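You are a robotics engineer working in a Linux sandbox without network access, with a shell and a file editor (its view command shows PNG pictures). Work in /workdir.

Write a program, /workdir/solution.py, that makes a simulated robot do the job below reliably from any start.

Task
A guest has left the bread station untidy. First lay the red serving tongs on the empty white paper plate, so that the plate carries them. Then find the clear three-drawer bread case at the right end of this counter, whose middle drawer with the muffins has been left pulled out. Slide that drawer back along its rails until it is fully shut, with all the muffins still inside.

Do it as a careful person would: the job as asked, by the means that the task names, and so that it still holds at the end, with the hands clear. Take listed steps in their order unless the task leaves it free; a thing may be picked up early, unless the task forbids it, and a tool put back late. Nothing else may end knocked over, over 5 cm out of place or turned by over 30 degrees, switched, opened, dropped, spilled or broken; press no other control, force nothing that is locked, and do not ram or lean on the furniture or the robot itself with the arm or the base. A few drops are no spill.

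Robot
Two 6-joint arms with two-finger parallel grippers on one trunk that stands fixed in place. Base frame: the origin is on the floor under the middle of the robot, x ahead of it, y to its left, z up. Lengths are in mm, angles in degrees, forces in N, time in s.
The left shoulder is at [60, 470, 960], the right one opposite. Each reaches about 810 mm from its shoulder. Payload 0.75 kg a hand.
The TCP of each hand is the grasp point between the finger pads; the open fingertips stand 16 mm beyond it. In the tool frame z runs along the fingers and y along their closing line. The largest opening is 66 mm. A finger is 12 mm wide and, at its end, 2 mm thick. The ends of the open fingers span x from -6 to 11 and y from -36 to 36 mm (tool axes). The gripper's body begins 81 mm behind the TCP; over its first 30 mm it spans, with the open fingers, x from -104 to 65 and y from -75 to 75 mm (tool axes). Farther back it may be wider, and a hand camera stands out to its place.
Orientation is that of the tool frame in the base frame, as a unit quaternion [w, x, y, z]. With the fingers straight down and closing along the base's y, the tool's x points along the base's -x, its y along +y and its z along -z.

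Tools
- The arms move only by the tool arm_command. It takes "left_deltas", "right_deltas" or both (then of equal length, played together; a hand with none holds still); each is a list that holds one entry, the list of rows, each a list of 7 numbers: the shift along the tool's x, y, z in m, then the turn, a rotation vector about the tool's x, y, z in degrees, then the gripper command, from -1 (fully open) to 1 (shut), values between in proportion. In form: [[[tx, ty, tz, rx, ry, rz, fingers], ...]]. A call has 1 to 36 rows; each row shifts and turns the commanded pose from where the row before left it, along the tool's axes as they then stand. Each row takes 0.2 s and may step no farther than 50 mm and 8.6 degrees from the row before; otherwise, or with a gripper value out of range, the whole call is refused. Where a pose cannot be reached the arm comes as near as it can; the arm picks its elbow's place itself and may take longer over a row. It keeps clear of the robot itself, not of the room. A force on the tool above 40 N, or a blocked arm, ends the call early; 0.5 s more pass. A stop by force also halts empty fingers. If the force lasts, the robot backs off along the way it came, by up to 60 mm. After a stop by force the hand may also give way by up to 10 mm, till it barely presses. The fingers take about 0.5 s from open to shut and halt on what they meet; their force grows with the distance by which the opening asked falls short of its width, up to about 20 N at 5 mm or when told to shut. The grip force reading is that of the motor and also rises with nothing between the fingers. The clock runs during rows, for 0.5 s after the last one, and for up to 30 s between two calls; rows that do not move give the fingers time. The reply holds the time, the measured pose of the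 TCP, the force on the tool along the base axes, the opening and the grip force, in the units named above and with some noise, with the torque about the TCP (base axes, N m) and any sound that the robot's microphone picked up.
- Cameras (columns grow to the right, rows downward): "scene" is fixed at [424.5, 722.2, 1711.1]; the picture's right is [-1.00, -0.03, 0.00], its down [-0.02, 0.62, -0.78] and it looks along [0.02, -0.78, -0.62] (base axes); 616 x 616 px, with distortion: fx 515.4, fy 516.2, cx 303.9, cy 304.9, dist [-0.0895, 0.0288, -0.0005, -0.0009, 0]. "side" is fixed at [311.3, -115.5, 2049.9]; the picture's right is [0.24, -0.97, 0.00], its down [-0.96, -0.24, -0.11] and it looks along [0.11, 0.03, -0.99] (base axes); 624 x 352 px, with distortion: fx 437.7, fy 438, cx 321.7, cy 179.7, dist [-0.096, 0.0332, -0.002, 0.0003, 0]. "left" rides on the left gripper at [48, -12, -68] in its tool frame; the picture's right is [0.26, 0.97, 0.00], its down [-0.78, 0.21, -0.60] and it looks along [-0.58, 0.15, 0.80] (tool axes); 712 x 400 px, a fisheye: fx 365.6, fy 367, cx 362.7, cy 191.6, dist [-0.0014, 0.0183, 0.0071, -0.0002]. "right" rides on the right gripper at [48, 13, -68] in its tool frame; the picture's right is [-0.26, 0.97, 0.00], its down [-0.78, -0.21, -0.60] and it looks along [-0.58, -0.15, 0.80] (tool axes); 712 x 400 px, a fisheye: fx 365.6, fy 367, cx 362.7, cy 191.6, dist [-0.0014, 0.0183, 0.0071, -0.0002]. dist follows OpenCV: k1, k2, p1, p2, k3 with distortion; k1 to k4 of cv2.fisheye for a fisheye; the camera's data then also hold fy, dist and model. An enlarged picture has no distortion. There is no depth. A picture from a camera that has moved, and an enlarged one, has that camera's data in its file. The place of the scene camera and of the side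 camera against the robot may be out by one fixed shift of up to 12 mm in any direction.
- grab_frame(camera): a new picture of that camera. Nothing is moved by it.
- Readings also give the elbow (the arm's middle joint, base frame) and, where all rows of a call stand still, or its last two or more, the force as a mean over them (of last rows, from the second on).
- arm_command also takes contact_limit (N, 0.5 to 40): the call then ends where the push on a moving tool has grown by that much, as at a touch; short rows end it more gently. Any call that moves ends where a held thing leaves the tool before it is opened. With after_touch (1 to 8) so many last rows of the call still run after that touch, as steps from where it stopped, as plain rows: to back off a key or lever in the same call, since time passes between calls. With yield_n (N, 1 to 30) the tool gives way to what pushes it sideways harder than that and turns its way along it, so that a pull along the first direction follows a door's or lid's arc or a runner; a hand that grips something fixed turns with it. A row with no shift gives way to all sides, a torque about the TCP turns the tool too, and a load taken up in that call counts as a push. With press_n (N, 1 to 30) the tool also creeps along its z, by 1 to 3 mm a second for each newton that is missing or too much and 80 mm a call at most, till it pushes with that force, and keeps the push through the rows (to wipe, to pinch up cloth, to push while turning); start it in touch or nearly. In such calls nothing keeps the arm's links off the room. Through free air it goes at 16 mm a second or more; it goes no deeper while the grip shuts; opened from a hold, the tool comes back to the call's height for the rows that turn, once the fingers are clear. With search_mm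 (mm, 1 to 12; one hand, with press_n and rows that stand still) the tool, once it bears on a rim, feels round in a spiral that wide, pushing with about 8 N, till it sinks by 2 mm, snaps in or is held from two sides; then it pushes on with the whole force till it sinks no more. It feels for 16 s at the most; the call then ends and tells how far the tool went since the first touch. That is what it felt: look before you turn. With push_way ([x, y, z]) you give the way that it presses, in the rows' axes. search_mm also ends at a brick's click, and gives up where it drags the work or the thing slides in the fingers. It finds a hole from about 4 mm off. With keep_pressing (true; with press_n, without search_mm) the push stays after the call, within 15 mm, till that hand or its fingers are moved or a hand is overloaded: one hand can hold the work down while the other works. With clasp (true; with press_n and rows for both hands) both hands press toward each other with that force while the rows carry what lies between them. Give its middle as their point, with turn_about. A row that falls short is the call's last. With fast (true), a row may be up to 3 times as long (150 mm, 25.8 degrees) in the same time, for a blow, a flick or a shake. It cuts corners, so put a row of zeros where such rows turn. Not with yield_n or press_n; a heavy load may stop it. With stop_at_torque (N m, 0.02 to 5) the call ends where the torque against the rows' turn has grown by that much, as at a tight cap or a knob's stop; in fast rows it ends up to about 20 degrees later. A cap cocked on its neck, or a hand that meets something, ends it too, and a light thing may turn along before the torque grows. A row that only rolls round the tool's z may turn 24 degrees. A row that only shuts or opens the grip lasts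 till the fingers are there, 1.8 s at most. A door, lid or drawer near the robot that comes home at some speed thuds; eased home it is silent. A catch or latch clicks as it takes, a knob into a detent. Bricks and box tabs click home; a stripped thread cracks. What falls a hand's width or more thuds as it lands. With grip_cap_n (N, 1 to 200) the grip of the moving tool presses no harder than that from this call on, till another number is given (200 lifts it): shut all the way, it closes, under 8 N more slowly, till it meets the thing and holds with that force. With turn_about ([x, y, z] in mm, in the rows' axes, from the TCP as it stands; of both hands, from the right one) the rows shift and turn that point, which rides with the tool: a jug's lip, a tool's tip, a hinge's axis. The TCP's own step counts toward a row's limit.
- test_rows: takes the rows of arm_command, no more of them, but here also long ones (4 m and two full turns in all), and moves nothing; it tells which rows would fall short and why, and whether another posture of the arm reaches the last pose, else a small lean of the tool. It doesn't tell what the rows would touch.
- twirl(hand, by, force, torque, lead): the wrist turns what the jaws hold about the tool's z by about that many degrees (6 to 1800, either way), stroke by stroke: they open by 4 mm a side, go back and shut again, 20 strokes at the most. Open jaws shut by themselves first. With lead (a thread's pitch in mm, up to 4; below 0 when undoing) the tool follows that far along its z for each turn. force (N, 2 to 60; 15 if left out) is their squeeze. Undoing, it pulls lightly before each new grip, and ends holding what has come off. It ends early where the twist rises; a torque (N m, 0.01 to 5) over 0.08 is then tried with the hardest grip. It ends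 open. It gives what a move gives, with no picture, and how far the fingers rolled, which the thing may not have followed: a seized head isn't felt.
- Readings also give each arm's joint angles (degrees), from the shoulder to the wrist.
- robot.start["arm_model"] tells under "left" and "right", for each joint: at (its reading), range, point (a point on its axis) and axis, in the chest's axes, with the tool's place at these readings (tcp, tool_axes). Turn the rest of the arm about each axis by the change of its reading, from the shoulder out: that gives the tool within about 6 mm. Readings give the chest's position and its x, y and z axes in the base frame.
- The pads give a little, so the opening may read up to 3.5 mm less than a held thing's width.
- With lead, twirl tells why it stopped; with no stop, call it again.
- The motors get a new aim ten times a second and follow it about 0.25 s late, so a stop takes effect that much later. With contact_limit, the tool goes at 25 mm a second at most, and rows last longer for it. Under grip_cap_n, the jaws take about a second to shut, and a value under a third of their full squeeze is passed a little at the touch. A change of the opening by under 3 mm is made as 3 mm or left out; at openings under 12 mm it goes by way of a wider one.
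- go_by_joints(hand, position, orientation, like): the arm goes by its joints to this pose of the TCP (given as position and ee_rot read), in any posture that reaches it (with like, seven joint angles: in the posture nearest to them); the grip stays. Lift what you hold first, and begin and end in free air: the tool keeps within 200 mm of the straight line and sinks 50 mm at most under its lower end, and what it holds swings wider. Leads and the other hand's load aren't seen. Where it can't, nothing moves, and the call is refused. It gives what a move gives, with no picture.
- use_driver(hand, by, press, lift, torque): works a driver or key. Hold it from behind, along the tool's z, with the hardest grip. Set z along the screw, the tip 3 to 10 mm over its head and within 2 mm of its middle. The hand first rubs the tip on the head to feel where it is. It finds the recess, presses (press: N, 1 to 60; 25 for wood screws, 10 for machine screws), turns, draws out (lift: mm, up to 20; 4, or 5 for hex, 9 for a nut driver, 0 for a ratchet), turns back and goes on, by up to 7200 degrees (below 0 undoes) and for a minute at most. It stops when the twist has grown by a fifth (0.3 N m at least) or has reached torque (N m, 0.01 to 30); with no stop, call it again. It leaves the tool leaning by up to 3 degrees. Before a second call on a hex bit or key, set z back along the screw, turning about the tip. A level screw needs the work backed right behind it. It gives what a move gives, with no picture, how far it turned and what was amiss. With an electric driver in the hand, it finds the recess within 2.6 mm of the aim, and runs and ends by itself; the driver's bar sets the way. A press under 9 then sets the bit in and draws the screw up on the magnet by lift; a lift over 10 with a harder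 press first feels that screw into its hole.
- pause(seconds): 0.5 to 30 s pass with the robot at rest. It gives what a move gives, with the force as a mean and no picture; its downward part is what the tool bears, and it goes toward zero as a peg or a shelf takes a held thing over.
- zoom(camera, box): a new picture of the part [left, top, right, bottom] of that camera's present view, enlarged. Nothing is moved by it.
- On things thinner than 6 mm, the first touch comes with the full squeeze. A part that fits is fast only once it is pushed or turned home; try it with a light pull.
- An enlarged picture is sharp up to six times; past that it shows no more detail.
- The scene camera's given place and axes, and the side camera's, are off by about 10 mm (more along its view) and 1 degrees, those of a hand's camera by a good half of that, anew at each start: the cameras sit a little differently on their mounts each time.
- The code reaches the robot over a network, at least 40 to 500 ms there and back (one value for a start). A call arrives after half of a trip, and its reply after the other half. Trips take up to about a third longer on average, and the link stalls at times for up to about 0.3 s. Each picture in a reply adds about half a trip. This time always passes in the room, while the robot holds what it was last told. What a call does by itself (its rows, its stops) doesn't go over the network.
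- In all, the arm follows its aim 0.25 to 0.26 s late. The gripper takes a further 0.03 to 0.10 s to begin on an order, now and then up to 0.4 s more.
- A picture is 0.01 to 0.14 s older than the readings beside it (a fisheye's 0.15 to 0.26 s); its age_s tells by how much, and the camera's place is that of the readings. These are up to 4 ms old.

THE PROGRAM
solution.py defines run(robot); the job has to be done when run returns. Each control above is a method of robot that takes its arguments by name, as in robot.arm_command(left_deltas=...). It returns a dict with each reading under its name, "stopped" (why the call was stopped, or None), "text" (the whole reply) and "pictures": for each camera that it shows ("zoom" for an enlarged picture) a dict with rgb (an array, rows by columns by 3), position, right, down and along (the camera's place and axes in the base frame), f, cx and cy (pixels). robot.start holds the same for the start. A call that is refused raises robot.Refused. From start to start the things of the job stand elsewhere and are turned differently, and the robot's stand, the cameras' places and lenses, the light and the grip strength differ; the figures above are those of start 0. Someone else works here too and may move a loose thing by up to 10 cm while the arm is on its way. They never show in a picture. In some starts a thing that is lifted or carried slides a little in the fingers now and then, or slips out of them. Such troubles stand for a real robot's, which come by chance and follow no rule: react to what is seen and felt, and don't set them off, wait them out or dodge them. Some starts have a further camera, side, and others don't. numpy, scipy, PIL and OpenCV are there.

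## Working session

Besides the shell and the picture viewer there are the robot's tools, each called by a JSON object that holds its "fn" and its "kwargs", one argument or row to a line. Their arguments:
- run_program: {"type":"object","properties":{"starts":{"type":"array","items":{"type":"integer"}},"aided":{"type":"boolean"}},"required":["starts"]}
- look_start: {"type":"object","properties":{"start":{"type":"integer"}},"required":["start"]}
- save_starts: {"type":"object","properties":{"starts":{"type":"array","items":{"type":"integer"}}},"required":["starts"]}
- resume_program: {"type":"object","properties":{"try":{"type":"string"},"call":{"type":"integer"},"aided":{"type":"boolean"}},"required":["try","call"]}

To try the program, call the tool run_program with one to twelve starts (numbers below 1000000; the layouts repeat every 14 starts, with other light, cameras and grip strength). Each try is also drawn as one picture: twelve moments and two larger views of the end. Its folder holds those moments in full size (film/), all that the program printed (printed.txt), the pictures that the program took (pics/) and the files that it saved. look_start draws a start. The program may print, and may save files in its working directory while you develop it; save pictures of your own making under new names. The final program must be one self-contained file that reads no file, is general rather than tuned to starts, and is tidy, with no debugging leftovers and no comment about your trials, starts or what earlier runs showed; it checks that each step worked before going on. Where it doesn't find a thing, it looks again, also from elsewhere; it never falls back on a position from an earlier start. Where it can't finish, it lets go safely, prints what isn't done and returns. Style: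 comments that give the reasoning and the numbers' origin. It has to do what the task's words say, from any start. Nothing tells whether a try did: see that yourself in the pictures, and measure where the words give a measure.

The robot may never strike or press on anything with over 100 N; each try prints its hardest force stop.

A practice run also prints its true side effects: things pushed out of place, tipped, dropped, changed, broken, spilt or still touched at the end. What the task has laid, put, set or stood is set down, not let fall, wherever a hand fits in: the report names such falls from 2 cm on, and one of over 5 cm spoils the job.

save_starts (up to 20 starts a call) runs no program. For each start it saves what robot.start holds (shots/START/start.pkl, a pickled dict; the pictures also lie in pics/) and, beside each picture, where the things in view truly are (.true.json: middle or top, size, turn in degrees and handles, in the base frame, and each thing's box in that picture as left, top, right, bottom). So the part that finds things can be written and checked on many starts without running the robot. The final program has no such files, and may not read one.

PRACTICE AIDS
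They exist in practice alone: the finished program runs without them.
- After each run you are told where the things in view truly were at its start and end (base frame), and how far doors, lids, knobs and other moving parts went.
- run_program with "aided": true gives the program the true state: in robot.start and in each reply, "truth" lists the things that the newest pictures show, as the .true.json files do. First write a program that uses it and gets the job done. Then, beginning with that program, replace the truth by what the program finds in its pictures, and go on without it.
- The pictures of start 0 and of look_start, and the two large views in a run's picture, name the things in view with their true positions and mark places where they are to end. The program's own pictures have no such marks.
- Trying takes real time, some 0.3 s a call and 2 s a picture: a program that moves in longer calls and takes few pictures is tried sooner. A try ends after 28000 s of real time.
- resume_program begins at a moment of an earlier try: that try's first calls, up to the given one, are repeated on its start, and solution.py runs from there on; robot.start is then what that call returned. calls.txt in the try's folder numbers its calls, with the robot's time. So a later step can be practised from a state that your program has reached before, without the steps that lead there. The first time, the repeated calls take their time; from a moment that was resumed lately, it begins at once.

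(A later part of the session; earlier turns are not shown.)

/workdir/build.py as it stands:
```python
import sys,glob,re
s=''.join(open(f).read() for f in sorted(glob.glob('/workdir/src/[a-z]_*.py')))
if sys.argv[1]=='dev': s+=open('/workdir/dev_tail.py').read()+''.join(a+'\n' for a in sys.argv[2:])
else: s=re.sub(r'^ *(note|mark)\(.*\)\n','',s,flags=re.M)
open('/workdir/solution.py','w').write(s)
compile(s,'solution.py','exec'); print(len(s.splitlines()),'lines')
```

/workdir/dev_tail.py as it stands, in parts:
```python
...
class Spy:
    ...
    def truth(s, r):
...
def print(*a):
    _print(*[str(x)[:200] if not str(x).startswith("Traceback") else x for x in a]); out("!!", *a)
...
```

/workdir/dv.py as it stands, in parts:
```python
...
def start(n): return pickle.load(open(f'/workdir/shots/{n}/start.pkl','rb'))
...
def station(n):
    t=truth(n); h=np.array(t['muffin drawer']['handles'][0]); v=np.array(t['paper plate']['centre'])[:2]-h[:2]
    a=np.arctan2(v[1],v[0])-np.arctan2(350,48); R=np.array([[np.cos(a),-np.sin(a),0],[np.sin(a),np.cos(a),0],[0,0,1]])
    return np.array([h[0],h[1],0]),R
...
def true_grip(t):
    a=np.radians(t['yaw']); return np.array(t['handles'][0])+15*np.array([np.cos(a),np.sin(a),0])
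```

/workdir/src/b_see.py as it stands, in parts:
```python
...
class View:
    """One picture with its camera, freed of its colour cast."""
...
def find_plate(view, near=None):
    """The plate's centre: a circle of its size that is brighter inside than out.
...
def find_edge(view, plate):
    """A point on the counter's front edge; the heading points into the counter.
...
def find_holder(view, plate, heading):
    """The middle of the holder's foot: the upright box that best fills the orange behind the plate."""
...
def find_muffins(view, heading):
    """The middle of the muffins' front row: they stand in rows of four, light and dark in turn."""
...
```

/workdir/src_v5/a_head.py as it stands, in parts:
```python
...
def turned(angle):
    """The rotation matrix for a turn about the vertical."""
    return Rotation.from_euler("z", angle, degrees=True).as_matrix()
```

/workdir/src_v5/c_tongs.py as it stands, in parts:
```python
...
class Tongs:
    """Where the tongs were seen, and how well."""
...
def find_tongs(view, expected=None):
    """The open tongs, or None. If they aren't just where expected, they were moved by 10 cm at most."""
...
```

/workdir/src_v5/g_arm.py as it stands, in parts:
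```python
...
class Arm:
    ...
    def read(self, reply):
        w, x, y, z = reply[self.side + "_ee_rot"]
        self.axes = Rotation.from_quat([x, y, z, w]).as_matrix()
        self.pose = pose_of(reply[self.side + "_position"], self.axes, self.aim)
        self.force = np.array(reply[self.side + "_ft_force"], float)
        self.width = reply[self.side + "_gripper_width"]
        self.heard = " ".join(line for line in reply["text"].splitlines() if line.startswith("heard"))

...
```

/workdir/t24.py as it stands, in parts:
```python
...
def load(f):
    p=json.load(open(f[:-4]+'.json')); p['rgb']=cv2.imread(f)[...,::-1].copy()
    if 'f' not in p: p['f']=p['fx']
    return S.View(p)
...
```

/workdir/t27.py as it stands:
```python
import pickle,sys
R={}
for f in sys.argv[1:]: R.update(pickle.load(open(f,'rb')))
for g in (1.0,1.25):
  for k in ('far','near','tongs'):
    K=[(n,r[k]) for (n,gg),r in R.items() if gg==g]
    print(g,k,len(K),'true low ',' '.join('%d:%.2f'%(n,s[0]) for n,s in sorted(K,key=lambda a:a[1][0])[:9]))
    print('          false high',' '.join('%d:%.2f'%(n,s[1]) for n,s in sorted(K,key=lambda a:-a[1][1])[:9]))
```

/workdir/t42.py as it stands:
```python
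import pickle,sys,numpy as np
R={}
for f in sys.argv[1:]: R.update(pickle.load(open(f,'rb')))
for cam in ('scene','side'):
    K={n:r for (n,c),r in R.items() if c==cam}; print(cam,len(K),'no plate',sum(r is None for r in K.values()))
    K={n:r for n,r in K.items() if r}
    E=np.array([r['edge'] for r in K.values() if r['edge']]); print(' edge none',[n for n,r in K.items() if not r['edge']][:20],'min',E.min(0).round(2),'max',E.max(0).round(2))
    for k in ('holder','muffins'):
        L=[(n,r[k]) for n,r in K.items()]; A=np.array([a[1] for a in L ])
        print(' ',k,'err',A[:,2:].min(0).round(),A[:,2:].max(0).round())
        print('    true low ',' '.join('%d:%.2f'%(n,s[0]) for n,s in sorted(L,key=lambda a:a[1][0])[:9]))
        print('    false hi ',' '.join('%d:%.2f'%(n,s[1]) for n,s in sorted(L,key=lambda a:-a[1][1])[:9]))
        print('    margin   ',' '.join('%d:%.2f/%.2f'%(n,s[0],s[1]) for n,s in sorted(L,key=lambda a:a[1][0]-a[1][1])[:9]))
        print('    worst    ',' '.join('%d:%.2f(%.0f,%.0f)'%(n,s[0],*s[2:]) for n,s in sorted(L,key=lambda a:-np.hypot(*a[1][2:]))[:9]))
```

{"fn": "save_starts", "kwargs": {
  "starts": [3060,3061,3062,3063,3064,3065,3066,3067,3068,3069,3070,3071,3072,3073,3074,3075,3076,3077,3078,3079]
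}}

```text
shots/3060: start.pkl, pics/000_scene.true.json, pics/000_right.true.json, pics/000_left.true.json, pics/000_side.true.json
shots/3061: start.pkl, pics/000_scene.true.json, pics/000_right.true.json, pics/000_left.true.json, pics/000_side.true.json
shots/3062: start.pkl, pics/000_scene.true.json, pics/000_right.true.json, pics/000_left.true.json, pics/000_side.true.json
shots/3063: start.pkl, pics/000_scene.true.json, pics/000_right.true.json, pics/000_left.true.json, pics/000_side.true.json
shots/3064: start.pkl, pics/000_scene.true.json, pics/000_right.true.json, pics/000_left.true.json, pics/000_side.true.json
shots/3065: start.pkl, pics/000_scene.true.json, pics/000_right.true.json, pics/000_left.true.json, pics/000_side.true.json
shots/3066: start.pkl, pics/000_scene.true.json, pics/000_right.true.json, pics/000_left.true.json, pics/000_side.true.json
shots/3067: start.pkl, pics/000_scene.true.json, pics/000_right.true.json, pics/000_left.true.json, pics/000_side.true.json
shots/3068: start.pkl, pics/000_scene.true.json, pics/000_right.true.json, pics/000_left.true.json, pics/000_side.true.json
shots/3069: start.pkl, pics/000_scene.true.json, pics/000_right.true.json, pics/000_left.true.json, pics/000_side.true.json
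shots/3070: start.pkl, pics/000_scene.true.json, pics/000_right.true.json, pics/000_left.true.json, pics/000_side.true.json
shots/3071: start.pkl, pics/000_scene.true.json, pics/000_right.true.json, pics/000_left.true.json, pics/000_side.true.json
shots/3072: start.pkl, pics/000_scene.true.json, pics/000_right.true.json, pics/000_left.true.json, pics/000_side.true.json
shots/3073: start.pkl, pics/000_scene.true.json, pics/000_right.true.json, pics/000_left.true.json, pics/000_side.true.json
shots/3074: start.pkl, pics/000_scene.true.json, pics/000_right.true.json, pics/000_left.true.json, pics/000_side.true.json
shots/3075: start.pkl, pics/000_scene.true.json, pics/000_right.true.json, pics/000_left.true.json, pics/000_side.true.json
shots/3076: start.pkl, pics/000_scene.true.json, pics/000_right.true.json, pics/000_left.true.json, pics/000_side.true.json
shots/3077: start.pkl, pics/000_scene.true.json, pics/000_right.true.json, pics/000_left.true.json, pics/000_side.true.json
shots/3078: start.pkl, pics/000_scene.true.json, pics/000_right.true.json, pics/000_left.true.json, pics/000_side.true.json
shots/3079: start.pkl, pics/000_scene.true.json, pics/000_right.true.json, pics/000_left.true.json, pics/000_side.true.json
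```

{"fn": "save_starts", "kwargs": {
  "starts": [3080,3081,3082,3083,3084,3085,3086,3087,3088,3089,3090,3091,3092,3093,3094,3095,3096,3097,3098,3099]
}}

```text
shots/3080: start.pkl, pics/000_scene.true.json, pics/000_right.true.json, pics/000_left.true.json, pics/000_side.true.json
shots/3081: start.pkl, pics/000_scene.true.json, pics/000_right.true.json, pics/000_left.true.json, pics/000_side.true.json
shots/3082: start.pkl, pics/000_scene.true.json, pics/000_right.true.json, pics/000_left.true.json, pics/000_side.true.json
shots/3083: start.pkl, pics/000_scene.true.json, pics/000_right.true.json, pics/000_left.true.json, pics/000_side.true.json
shots/3084: start.pkl, pics/000_scene.true.json, pics/000_right.true.json, pics/000_left.true.json, pics/000_side.true.json
shots/3085: start.pkl, pics/000_scene.true.json, pics/000_right.true.json, pics/000_left.true.json, pics/000_side.true.json
shots/3086: start.pkl, pics/000_scene.true.json, pics/000_right.true.json, pics/000_left.true.json, pics/000_side.true.json
shots/3087: start.pkl, pics/000_scene.true.json, pics/000_right.true.json, pics/000_left.true.json, pics/000_side.true.json
shots/3088: start.pkl, pics/000_scene.true.json, pics/000_right.true.json, pics/000_left.true.json, pics/000_side.true.json
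shots/3089: start.pkl, pics/000_scene.true.json, pics/000_right.true.json, pics/000_left.true.json, pics/000_side.true.json
shots/3090: start.pkl, pics/000_scene.true.json, pics/000_right.true.json, pics/000_left.true.json, pics/000_side.true.json
shots/3091: start.pkl, pics/000_scene.true.json, pics/000_right.true.json, pics/000_left.true.json, pics/000_side.true.json
shots/3092: start.pkl, pics/000_scene.true.json, pics/000_right.true.json, pics/000_left.true.json, pics/000_side.true.json
shots/3093: start.pkl, pics/000_scene.true.json, pics/000_right.true.json, pics/000_left.true.json, pics/000_side.true.json
shots/3094: start.pkl, pics/000_scene.true.json, pics/000_right.true.json, pics/000_left.true.json, pics/000_side.true.json
shots/3095: start.pkl, pics/000_scene.true.json, pics/000_right.true.json, pics/000_left.true.json, pics/000_side.true.json
shots/3096: start.pkl, pics/000_scene.true.json, pics/000_right.true.json, pics/000_left.true.json, pics/000_side.true.json
shots/3097: start.pkl, pics/000_scene.true.json, pics/000_right.true.json, pics/000_left.true.json, pics/000_side.true.json
shots/3098: start.pkl, pics/000_scene.true.json, pics/000_right.true.json, pics/000_left.true.json, pics/000_side.true.json
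shots/3099: start.pkl, pics/000_scene.true.json, pics/000_right.true.json, pics/000_left.true.json, pics/000_side.true.json
```

```bash
cd /workdir && time (for k in 0 1; do (python3 t41.py src n_$k.pkl $(seq $((3000+k)) 2 3099); python3 t26.py o_$k.pkl $(seq $((3000+k)) 2 3099)) & done; wait); python3 t42.py n_[01].pkl; python3 t27.py o_[01].pkl
```

```text
scene 100 no plate 5
 edge none [] min [  0.71  -1.85 -18.98] max [0.99 0.98 5.  ]
  holder err [-37. -32.] [11. 12.]
    true low  3054:0.32 3049:0.33 3011:0.34 3016:0.37 3092:0.37 3008:0.37 3086:0.37 3088:0.40 3009:0.40
    false hi  3068:0.80 3006:0.78 3010:0.76 3048:0.75 3003:0.75 3037:0.75 3029:0.74 3038:0.74 3017:0.74
    margin    3054:0.32/0.32 3009:0.40/0.40 3088:0.40/0.40 3016:0.37/0.37 3008:0.37/0.37 3011:0.34/0.34 3020:0.51/0.51 3086:0.37/0.37 3052:0.42/0.42
    worst     3054:0.32(-37,-32) 3008:0.37(-16,-28) 3011:0.34(-15,-28) 3092:0.37(-13,-28) 3009:0.40(-14,-24) 3016:0.37(-9,-26) 3081:0.40(4,-23) 3049:0.33(-8,-20) 3086:0.37(-7,-20)
  muffins err [-18. -42.] [10. 52.]
    true low  3053:0.63 3036:0.66 3009:0.72 3017:0.73 3097:0.74 3024:0.75 3046:0.75 3023:0.75 3012:0.75
    false hi  3049:0.50 3014:0.49 3001:0.49 3079:0.49 3026:0.48 3019:0.48 3028:0.48 3093:0.48 3055:0.48
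    margin    3053:0.63/0.40 3049:0.77/0.50 3036:0.66/0.37 3024:0.75/0.46 3012:0.75/0.46 3097:0.74/0.44 3023:0.75/0.45 3003:0.76/0.44 3017:0.73/0.41
    worst     3036:0.66(-13,52) 3068:0.76(-6,-42) 3046:0.75(-13,34) 3053:0.63(-8,35) 3017:0.73(-4,34) 3061:0.76(1,34) 3029:0.77(-5,32) 3063:0.78(0,31) 3076:0.81(-5,30)
side 100 no plate 0
 edge none [] min [  0.77  -0.82 -11.  ] max [0.99 1.04 3.02]
  holder err [-37. -17.] [13.  4.]
    true low  3019:0.35 3059:0.43 3058:0.48 3090:0.52 3083:0.53 3010:0.53 3061:0.54 3050:0.55 3082:0.57
    false hi  3054:0.68 3096:0.64 3084:0.63 3065:0.63 3066:0.62 3057:0.62 3074:0.61 3018:0.61 3068:0.61
    margin    3054:0.70/0.68 3090:0.52/0.50 3019:0.35/0.31 3061:0.54/0.50 3026:0.66/0.59 3036:0.61/0.52 3060:0.64/0.54 3068:0.71/0.61 3050:0.55/0.44
    worst     3054:0.70(-37,-10) 3068:0.71(-19,-14) 3078:0.77(13,-17) 3099:0.77(13,-17) 3020:0.77(11,-17) 3030:0.77(12,-16) 3096:0.77(-17,-8) 3002:0.75(10,-16) 3038:0.75(11,-13)
  muffins err [-9. -9.] [ 8. 13.]
    true low  3003:0.59 3039:0.59 3087:0.59 3010:0.60 3071:0.61 3073:0.61 3046:0.62 3006:0.63 3005:0.63
    false hi  3020:0.47 3013:0.47 3017:0.47 3047:0.46 3049:0.46 3011:0.46 3002:0.46 3080:0.46 3097:0.46
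    margin    3003:0.59/0.40 3087:0.59/0.40 3010:0.60/0.41 3039:0.59/0.40 3073:0.61/0.42 3071:0.61/0.40 3046:0.62/0.41 3005:0.63/0.42 3004:0.64/0.42
    worst     3064:0.76(-8,13) 3096:0.83(-9,8) 3063:0.82(-9,7) 3071:0.61(6,9) 3036:0.81(-4,-9) 3017:0.86(-1,10) 3083:0.70(-8,6) 3046:0.62(-9,4) 3060:0.77(-9,4)
1.0 far 100 true low  3035:0.40 3053:0.42 3005:0.47 3047:0.49 3084:0.56 3002:0.58 3036:0.65 3092:0.65 3009:0.66
          false high 3018:0.55 3098:0.52 3053:0.52 3067:0.52 3035:0.51 3021:0.51 3005:0.50 3093:0.50 3024:0.50
1.0 near 100 true low  3053:0.44 3092:0.73 3002:0.77 3078:0.78 3086:0.78 3088:0.80 3011:0.80 3052:0.81 3009:0.82
          false high 3052:0.47 3096:0.47 3018:0.47 3054:0.45 3047:0.45 3002:0.43 3016:0.43 3049:0.43 3001:0.42
1.0 tongs 100 true low  3009:0.94 3063:0.94 3083:0.95 3076:0.95 3024:0.95 3053:0.95 3046:0.95 3015:0.96 3021:0.96
          false high 3070:0.72 3050:0.71 3083:0.69 3098:0.69 3013:0.68 3069:0.68 3035:0.68 3057:0.68 3075:0.68
1.25 far 34 true low  3033:0.28 3072:0.35 3084:0.47 3021:0.57 3018:0.62 3039:0.63 3036:0.64 3009:0.65 3087:0.65
          false high 3093:0.55 3018:0.54 3084:0.49 3021:0.49 3060:0.48 3096:0.47 3012:0.47 3024:0.47 3045:0.46
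1.25 near 34 true low  3033:0.69 3078:0.78 3009:0.82 3081:0.83 3096:0.85 3072:0.85 3054:0.86 3018:0.89 3075:0.89
          false high 3018:0.63 3057:0.55 3021:0.55 3030:0.54 3054:0.53 3033:0.51 3039:0.49 3084:0.48 3096:0.47
1.25 tongs 34 true low  3009:0.94 3063:0.94 3024:0.95 3084:0.95 3021:0.96 3057:0.96 3015:0.96 3072:0.96 3090:0.97
          false high 3057:0.68 3075:0.68 3069:0.68 3063:0.66 3099:0.65 3048:0.65 3060:0.65 3027:0.65 3000:0.64
real	4m25.415s
user	8m27.877s
sys	0m9.885s
```

```bash
cd /workdir && python3 - <<'EOF'
import cv2,numpy as np
ims=[cv2.putText(cv2.resize(cv2.imread(f'shots/{n}/pics/000_scene.png'),(440,440),interpolation=cv2.INTER_AREA),str(n),(5,25),0,0.8,(0,255,0),2) for n in (3035,3053,3005,3047,3084,3036,3068,3054)]
cv2.imwrite('v41.png',np.vstack([np.hstack(ims[:4]),np.hstack(ims[4:])]))
EOF
```

```text
(no output)
```

View /workdir/v41.png

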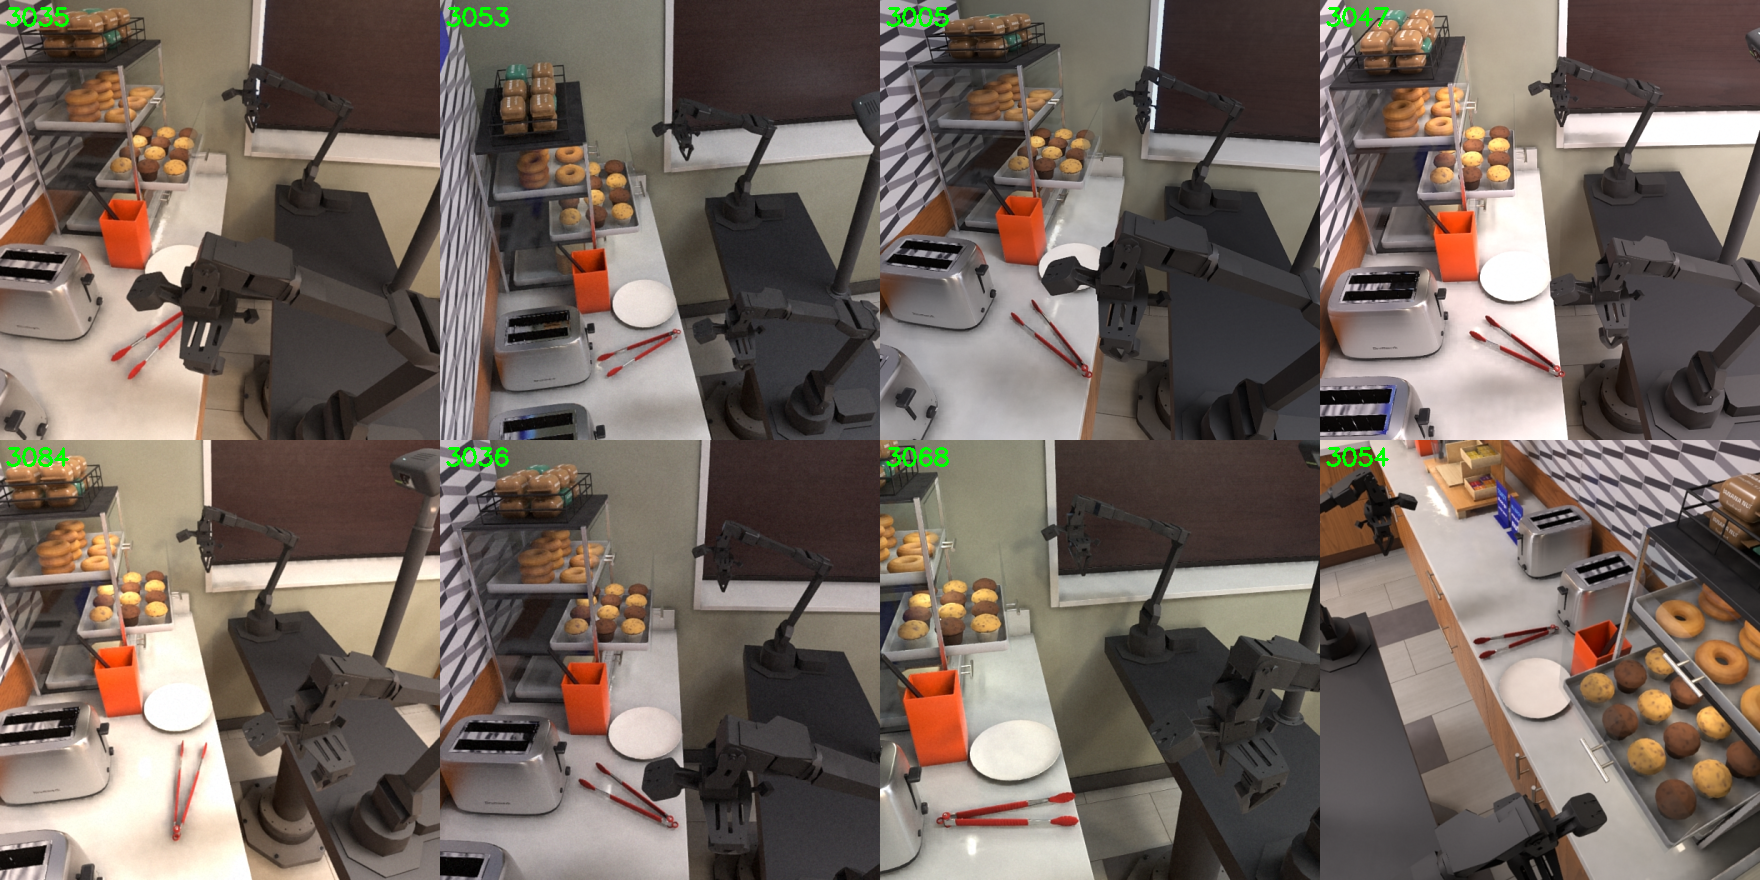

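```bash
cd /workdir && cat > t44.py <<'EOF'
from t11 import *
np.set_printoptions(precision=2)
for n in (3053,3036,3068,3054,3047,3084,3002,3046):
    S=start(n); o,R=station(n); f=lambda *p:o+R@np.array(p,float); v=View(S['pictures']['scene']); T=truth(n)
    p=find_plate(v); t=find_tongs(v); hd=np.degrees(np.arctan2(R[1,0],R[0,0])); m=find_muffins(v,hd)
    print(n,n%14,v.origin,'plate',p and (round(p.score,2),(p.place-f(48,350,882)).round()),'tongs',t and (t.place-true_grip(T['roll tongs'])).round(),'muffins',(m.place-f(88,0,1123)).round())
EOF
python3 t44.py; cat src/c_tongs.py
```

```text
3053 1 [ 574.4 1259.  2251. ] plate (0.73, array([-8., 78.,  0.])) tongs [-11.  68.  -0.] muffins [-18. 112.   0.]
3036 12 [ 355.   784.6 1666.9] plate (0.65, array([-16.,  41.,   0.])) tongs [-15.  24.  -1.] muffins [-35.  91.   0.]
3068 2 [ 598.6  815.7 1594.4] plate (0.79, array([ 16., -61.,   0.])) tongs [ 18. -45.   1.] muffins [   9. -105.    0.]
3054 2 [ 254.9 -607.1 1826.8] plate (0.76, array([22., 17.,  0.])) tongs [30. 18.  0.] muffins [15.  3.  0.]
3047 9 [ 477.3 1030.6 1870. ] plate None tongs [ 2.  3. -0.] muffins [3. 9. 0.]
3084 4 [ 517.   768.5 1631. ] plate None tongs [ 5. 10.  0.] muffins [ 7. 33.  0.]
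3002 6 [ 236.9 -668.2 1746.8] plate None tongs [-26.  -5.  -0.] muffins [-19.   4.   0.]
3046 8 [ 527.   955.1 1987.9] plate (0.73, array([ 2., 27.,  0.])) tongs [ 2. 17. -1.] muffins [-11.  59.   0.]
# ---------------------------------------------------------------------------------------------
# The tongs in a picture

# Sections through an arm's red parts: distance from the hinge, distance from the middle line,
# half thickness and half height. Bare steel lies between the sleeve and the blade.
SLEEVE = [(19, 7.5, 2.6, 8.5), (55, 11.7, 2.6, 8.3), (91, 16.0, 2.6, 8.0), (127, 20.2, 2.6, 7.8),
          (163, 24.5, 2.6, 7.5)]
BLADE = [(208, 30.0, 2.0, 4.5), (226, 32.2, 2.5, 11.0), (242, 33.8, 2.5, 14.0), (256, 33.8, 2.0, 10.5),
         (263, 33.5, 1.0, 3.0)]

# How far a guess at the tongs may be off (sideways, in height, in tilt, in heading). A fixed camera
# is too far away to tell height or tilt; the hand, and its camera, is off level by some degrees.
FAR_SLACK = (30.0, 1.0, 1.0, 10.0)
NEAR_SLACK = (30.0, 15.0, 4.0, 8.0)
HELD_SLACK = (4.0, 4.0, 10.0, 2.0)      # between the pads they can do little but swivel


def tongs_parts(closing=0.0):
    """The red of the tongs as convex pieces of 16 points each, their arms swung in by closing."""
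    ring = unit(np.arange(8) * 45.0 + 22.5)
    parts = []
    for side in (1, -1):
        swing = turned(-side * closing)
        for sections in (SLEEVE, BLADE):
            loops = [np.array([s, side * y, 0]) + ring[:, [2, 0, 1]] * [0, thick, high] / ring[0, 0]
                     for s, y, thick, high in sections]
            parts += [np.vstack(pair) @ swing.T for pair in zip(loops, loops[1:])]
        parts.append(np.vstack([8.3 * ring + [0, 0, side * z] for z in (10.5, 14.5)]))     # hinge knob
    parts.append(np.vstack([7.5 * ring + [-13, 0, z] for z in (-1.5, 1.5)]))               # hanging ring
    return np.array(parts) + [HINGE_X, 0, 0]


@dataclass
class Tongs:
    """Where the tongs were seen, and how well."""
    place: np.ndarray
    axes: np.ndarray
    match: float = 0.0      # overlap of the red that is seen with the red that is expected
    seen: float = 0.0       # share of their length that is in view and uncovered

    @property
    def heading(self):
        return float(heading_of(self.axes[:, 0]))

    @property
    def sure(self):
        """Open, level tongs match other red things, such as the holder's utensils, by 0.7 at most."""
        return self.match > 0.8 and self.seen > 0.25

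    @property
    def slope(self):
        """The angle by which the blades hang down."""
        return float(-np.degrees(np.arcsin(self.axes[2, 0])))

    def sloping(self, angle):
        return Tongs(self.place, Rotation.from_euler("ZY", [self.heading, angle], degrees=True).as_matrix())


def tongs_guesses(view, z, allowed):
    """The three likeliest places of open tongs at this height, from a search over all headings."""
    red, _ = view.plan(z, smooth(view.red(), 1.0))
    red = np.minimum(smooth(red, 1.5) * 2.5, 1.0)   # thin from above, broad from aside: count both alike
    parts = tongs_parts()
    half = int(175 / CELL)
    found = []
    for heading in np.arange(-180.0, 180.0, 4.0):
        shape = np.zeros((2 * half + 1, 2 * half + 1), np.uint8)
        for part in parts @ turned(heading).T:
            cv2.fillConvexPoly(shape, cv2.convexHull(np.int32(part[:, 1::-1] / CELL + half + 0.5)), 1)
        # Red must lie on the arms and not 12 to 24 mm beside them, as it does in a broad patch.
        away = cv2.distanceTransform(1 - shape, cv2.DIST_L2, 3) * CELL
        beside = (away > 12) & (away < 24)
        found.append(peak(allowed * correlate(red, shape / shape.sum() - beside / beside.sum()), z, heading))
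    guesses = []
    for _, place, heading in sorted(found, key=lambda find: -find.score):
        if all(abs(wrap(heading - g.heading)) > 25 or apart(place, g.place) > 40 for g in guesses):
            guesses.append(Tongs(place, turned(heading)))
    return guesses[:3]


def fit_tongs(view, guess, slack, closing=0.0, blurs=(8.0, 4.0, 1.5)):
    """Move the model from a guess till its outline covers the red in the picture.

    slack is how far the guess may be off: (sideways, in height, in tilt, in heading). Both outlines
    are blurred, first much and then little (in mm), which draws the model in from afar.
    """
    parts = tongs_parts(closing)
    red, free = view.red(), 1.0 - view.robot()
    scale = view.focal[0] / np.linalg.norm(guess.place - view.origin)   # pixels a millimetre
    spread = np.array([slack[0], slack[0], slack[1], slack[2], slack[2], slack[3]], float)

    def pose(x):
        return guess.place + x[:3], Rotation.from_rotvec(x[3:], degrees=True).as_matrix() @ guess.axes

    def outline(x, corner, shape, shrink):
        place, axes = pose(x)
        # Drawn twice as fine and then averaged, so that it follows steps of under a pixel.
        canvas = np.zeros((2 * shape[0], 2 * shape[1]), np.uint8)
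        uv = (view.pixels(parts @ axes.T + place) - corner + 0.5) * 2 / shrink - 0.5
        for part in np.int32(np.clip(uv, -4000, 4000) * 16):
            cv2.fillConvexPoly(canvas, cv2.convexHull(part), 255, cv2.LINE_8, 4)
        return cv2.resize(canvas, shape[::-1], interpolation=cv2.INTER_AREA).astype(np.float32) / 255

    x = np.zeros(6)
    for blur in blurs:
        sigma = max(blur * scale, 1.0)
        shrink = max(1, int(sigma / 2))
        place, axes = pose(x)
        uv = view.pixels(parts @ axes.T + place).reshape(-1, 2)
        low = np.clip(uv.min(axis=0) - 3 * sigma - 4, 0, view.size).astype(int)
        cells = (np.clip(uv.max(axis=0) + 3 * sigma + 4, 0, view.size).astype(int) - low) // shrink
        if cells.min() < 4:
            return Tongs(*pose(x))
        window = np.s_[low[1]:low[1] + cells[1] * shrink, low[0]:low[0] + cells[0] * shrink]
        want, known = (cv2.resize(i[window], tuple(cells), interpolation=cv2.INTER_AREA) for i in (red, free))
        # Being off by about the blur costs as much as 30 times the slack would.
        weight = 30.0 / np.sqrt((smooth(want * known, sigma / shrink) ** 2).sum() + 1e-3)

        def misfit(x):
            error = smooth((outline(x, low, want.shape, shrink) - want) * known, sigma / shrink)
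            return np.concatenate([error[::2, ::2].ravel() * 2 * weight, x / spread])

        def gradient(x):
            steps = np.diag([0.5, 0.5, 0.5, 1.0, 1.0, 0.3]) * blur
            return np.array([(misfit(x + s) - misfit(x - s)) / (2 * s.sum()) for s in steps]).T

        x = least_squares(misfit, x, gradient, x_scale=blur, max_nfev=10, ftol=3e-3).x

    # Stood on end or moved far in height, the model would fit any red streak.
    if abs(x[2]) > 50.0 or np.hypot(x[3], x[4]) > 22.0:
        return Tongs(*pose(x))
    drawn = outline(x, low, want.shape, shrink)
    near = cv2.dilate(drawn, np.ones((3, 3), np.uint8), iterations=int(12 * scale / shrink) + 1)
    drawn, want = (smooth(i * known, sigma / shrink) for i in (drawn, want * near))
    match = (drawn * want).sum() / np.sqrt((drawn ** 2).sum() * (want ** 2).sum() + 1e-6)
    place, axes = pose(x)
    uv = view.pixels(parts.mean(axis=1) @ axes.T + place).astype(np.float32)
    seen = cv2.remap(np.maximum(free, red), uv[None], None, cv2.INTER_LINEAR).mean()
    return Tongs(place, axes, float(match), float(seen))


def find_tongs(view, expected=None):
    """The open tongs, or None. If they aren't just where expected, they were moved by 10 cm at most."""
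    slack, fits = NEAR_SLACK if view.fisheye else FAR_SLACK, []
    if expected is None:
        guesses = tongs_guesses(view, TONGS_Z, 1.0)
    else:
        fits.append(fit_tongs(view, expected.sloping(0.0), slack))
        if fits[0].sure and fits[0].match > 0.9:
            return fits[0]
        guesses = tongs_guesses(view, expected.place[2], cells_within(200.0, expected.place))
    fits += [fit_tongs(view, guess, slack) for guess in guesses]
    return max((fit for fit in fits if fit.sure), key=lambda fit: fit.match + 0.1 * fit.seen, default=None)
```

```bash
cd /workdir && cat > t45.py <<'EOF'
from t11 import *
cv2.setNumThreads(1); res={}
for n in map(int,sys.argv[2:]):
    S=start(n); o,R=station(n); f=lambda *p:o+R@np.array(p,float); v=View(S['pictures']['scene']); T=truth(n)
    p=find_plate(v,f(48,350,882)); G=true_grip(T['roll tongs']); t=find_tongs(v,Tongs(G+((p.place-f(48,350,882)) if p else 0),turned(T['roll tongs']['yaw'])))
    if not(p and t): continue
    e=find_edge(v,p.place); m=find_muffins(v,e.heading); h=find_holder(v,p.place,e.heading)
    res[n]=dict(o=v.origin,R=R,eh=e.heading,seen=np.array([t.place,p.place,h.place,m.place,e.place]),true=np.array([G,f(48,350,882),f(218,300,865),f(88,0,1123),f(-63,350,865)]))
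pickle.dump(res,open(sys.argv[1],'wb'))
EOF
time (for k in 0 1; do python3 t45.py q_$k.pkl $(seq $k 2 199) $(seq $((3000+k)) 2 3099) & done; wait)
cat > t46.py <<'EOF'
import pickle,numpy as np
from scipy.spatial.transform import Rotation
np.set_printoptions(precision=0,suppress=True,linewidth=200)
R={**pickle.load(open('q_0.pkl','rb')),**pickle.load(open('q_1.pkl','rb'))}; print(len(R))
for at in (0,1):
  for share in (0,.5,.75,1):
    rng=np.random.default_rng(0); E=[]
    for r in R.values():
      for _ in range(10):
        o,S,T=r['o'],r['seen'],r['true']; arm=np.r_[rng.normal(0,7,2),0]
        by=(T[at]+arm-S[at])*[1,1,0]; a=S[at]-o; b=a+share*by
        Q=Rotation.from_rotvec(np.cross(a,b)/np.linalg.norm(a)/np.linalg.norm(b)).as_matrix()
        d=(S-o)@Q.T; P=o+d*((S[:,2]-o[2])/d[:,2])[:,None]+(1-share)*by
        E.append(((P-T-arm)@r['R'])[1:,:2].ravel()[:-1])
    E=np.array(E); print('tie',at,'share',share,'sd',E.std(0),'p1',np.percentile(E,1,0),'p99',np.percentile(E,99,0),'max',np.abs(E).max(0))
EOF
python3 t46.py
```

```text
Traceback (most recent call last):
  File "/workdir/t45.py", line 7, in <module>
    e=find_edge(v,p.place); m=find_muffins(v,e.heading); h=find_holder(v,p.place,e.heading)
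                                             ^^^^^^^^^
AttributeError: 'NoneType' object has no attribute 'heading'

real	3m17.154s
user	5m42.393s
sys	0m9.500s
Traceback (most recent call last):
  File "/workdir/t46.py", line 4, in <module>
    R={**pickle.load(open('q_0.pkl','rb')),**pickle.load(open('q_1.pkl','rb'))}; print(len(R))
                                                         ~~~~^^^^^^^^^^^^^^^^
FileNotFoundError: [Errno 2] No such file or directory: 'q_1.pkl'
```

```bash
cd /workdir && python3 - <<'EOF'
s=open('t45.py').read()
s=s.replace("e=find_edge(v,p.place); m=","e=find_edge(v,p.place)\n    if not e: print('no edge',n); continue\n    m=")
s=s.replace("    res[n]=","    if not(m and h): print('no m/h',n,m,h); continue\n    res[n]=")
open('t45.py','w').write(s)
EOF
(python3 t45.py q_1.pkl $(seq 1 2 149) & python3 t45.py q_2.pkl $(seq 151 2 199) $(seq 3001 2 3099) & wait); sed -i "s/^R={/R={**pickle.load(open('q_2.pkl','rb')),/" t46.py; python3 t46.py
```

```text
no edge 3035
298
tie 0 share 0 sd [ 3.  5.  6.  8.  7. 16.  5.] p1 [ -7. -10. -16. -28. -16. -32. -15.] p99 [ 8. 10. 12. 18. 16. 41.  7.] max [10. 17. 45. 34. 20. 69. 18.]
tie 0 share 0.5 sd [ 3.  4.  6.  7.  7. 13.  5.] p1 [ -7.  -9. -15. -28. -15. -22. -15.] p99 [ 7.  9. 11. 17. 15. 38.  7.] max [10. 18. 44. 32. 20. 62. 18.]
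tie 0 share 0.75 sd [ 3.  4.  6.  8.  7. 14.  5.] p1 [ -7.  -9. -15. -28. -16. -25. -16.] p99 [ 7. 10. 12. 17. 15. 40.  8.] max [10. 19. 44. 33. 20. 67. 19.]
tie 0 share 1 sd [ 3.  4.  6.  8.  7. 15.  5.] p1 [ -7. -10. -15. -28. -17. -33. -17.] p99 [ 7. 11. 12. 18. 15. 45.  8.] max [10. 20. 44. 35. 20. 72. 21.]
tie 1 share 0 sd [ 0.  0.  6.  6.  5. 12.  5.] p1 [ -0.  -0. -16. -27. -13. -22. -13.] p99 [ 0.  0.  9. 14. 12. 32.  3.] max [ 0.  0. 39. 30. 15. 52. 15.]
tie 1 share 0.5 sd [0. 0. 5. 6. 5. 9. 4.] p1 [ -0.  -0. -15. -27. -12. -14. -14.] p99 [ 0.  0.  9. 14. 11. 29.  4.] max [ 0.  0. 40. 30. 15. 39. 16.]
tie 1 share 0.75 sd [0. 0. 5. 6. 5. 9. 4.] p1 [ -0.  -0. -15. -27. -12. -14. -14.] p99 [ 0.  0. 10. 14. 11. 28.  4.] max [ 0.  0. 40. 30. 14. 39. 16.]
tie 1 share 1 sd [ 0.  0.  5.  6.  5. 10.  4.] p1 [ -0.  -0. -16. -27. -13. -18. -15.] p99 [ 0.  0. 10. 14. 11. 29.  4.] max [ 0.  0. 41. 31. 15. 43. 17.]
```

```bash
cd /workdir && python3 build.py dev "NO_SIDE = True"
```

```text
1379 lines
```

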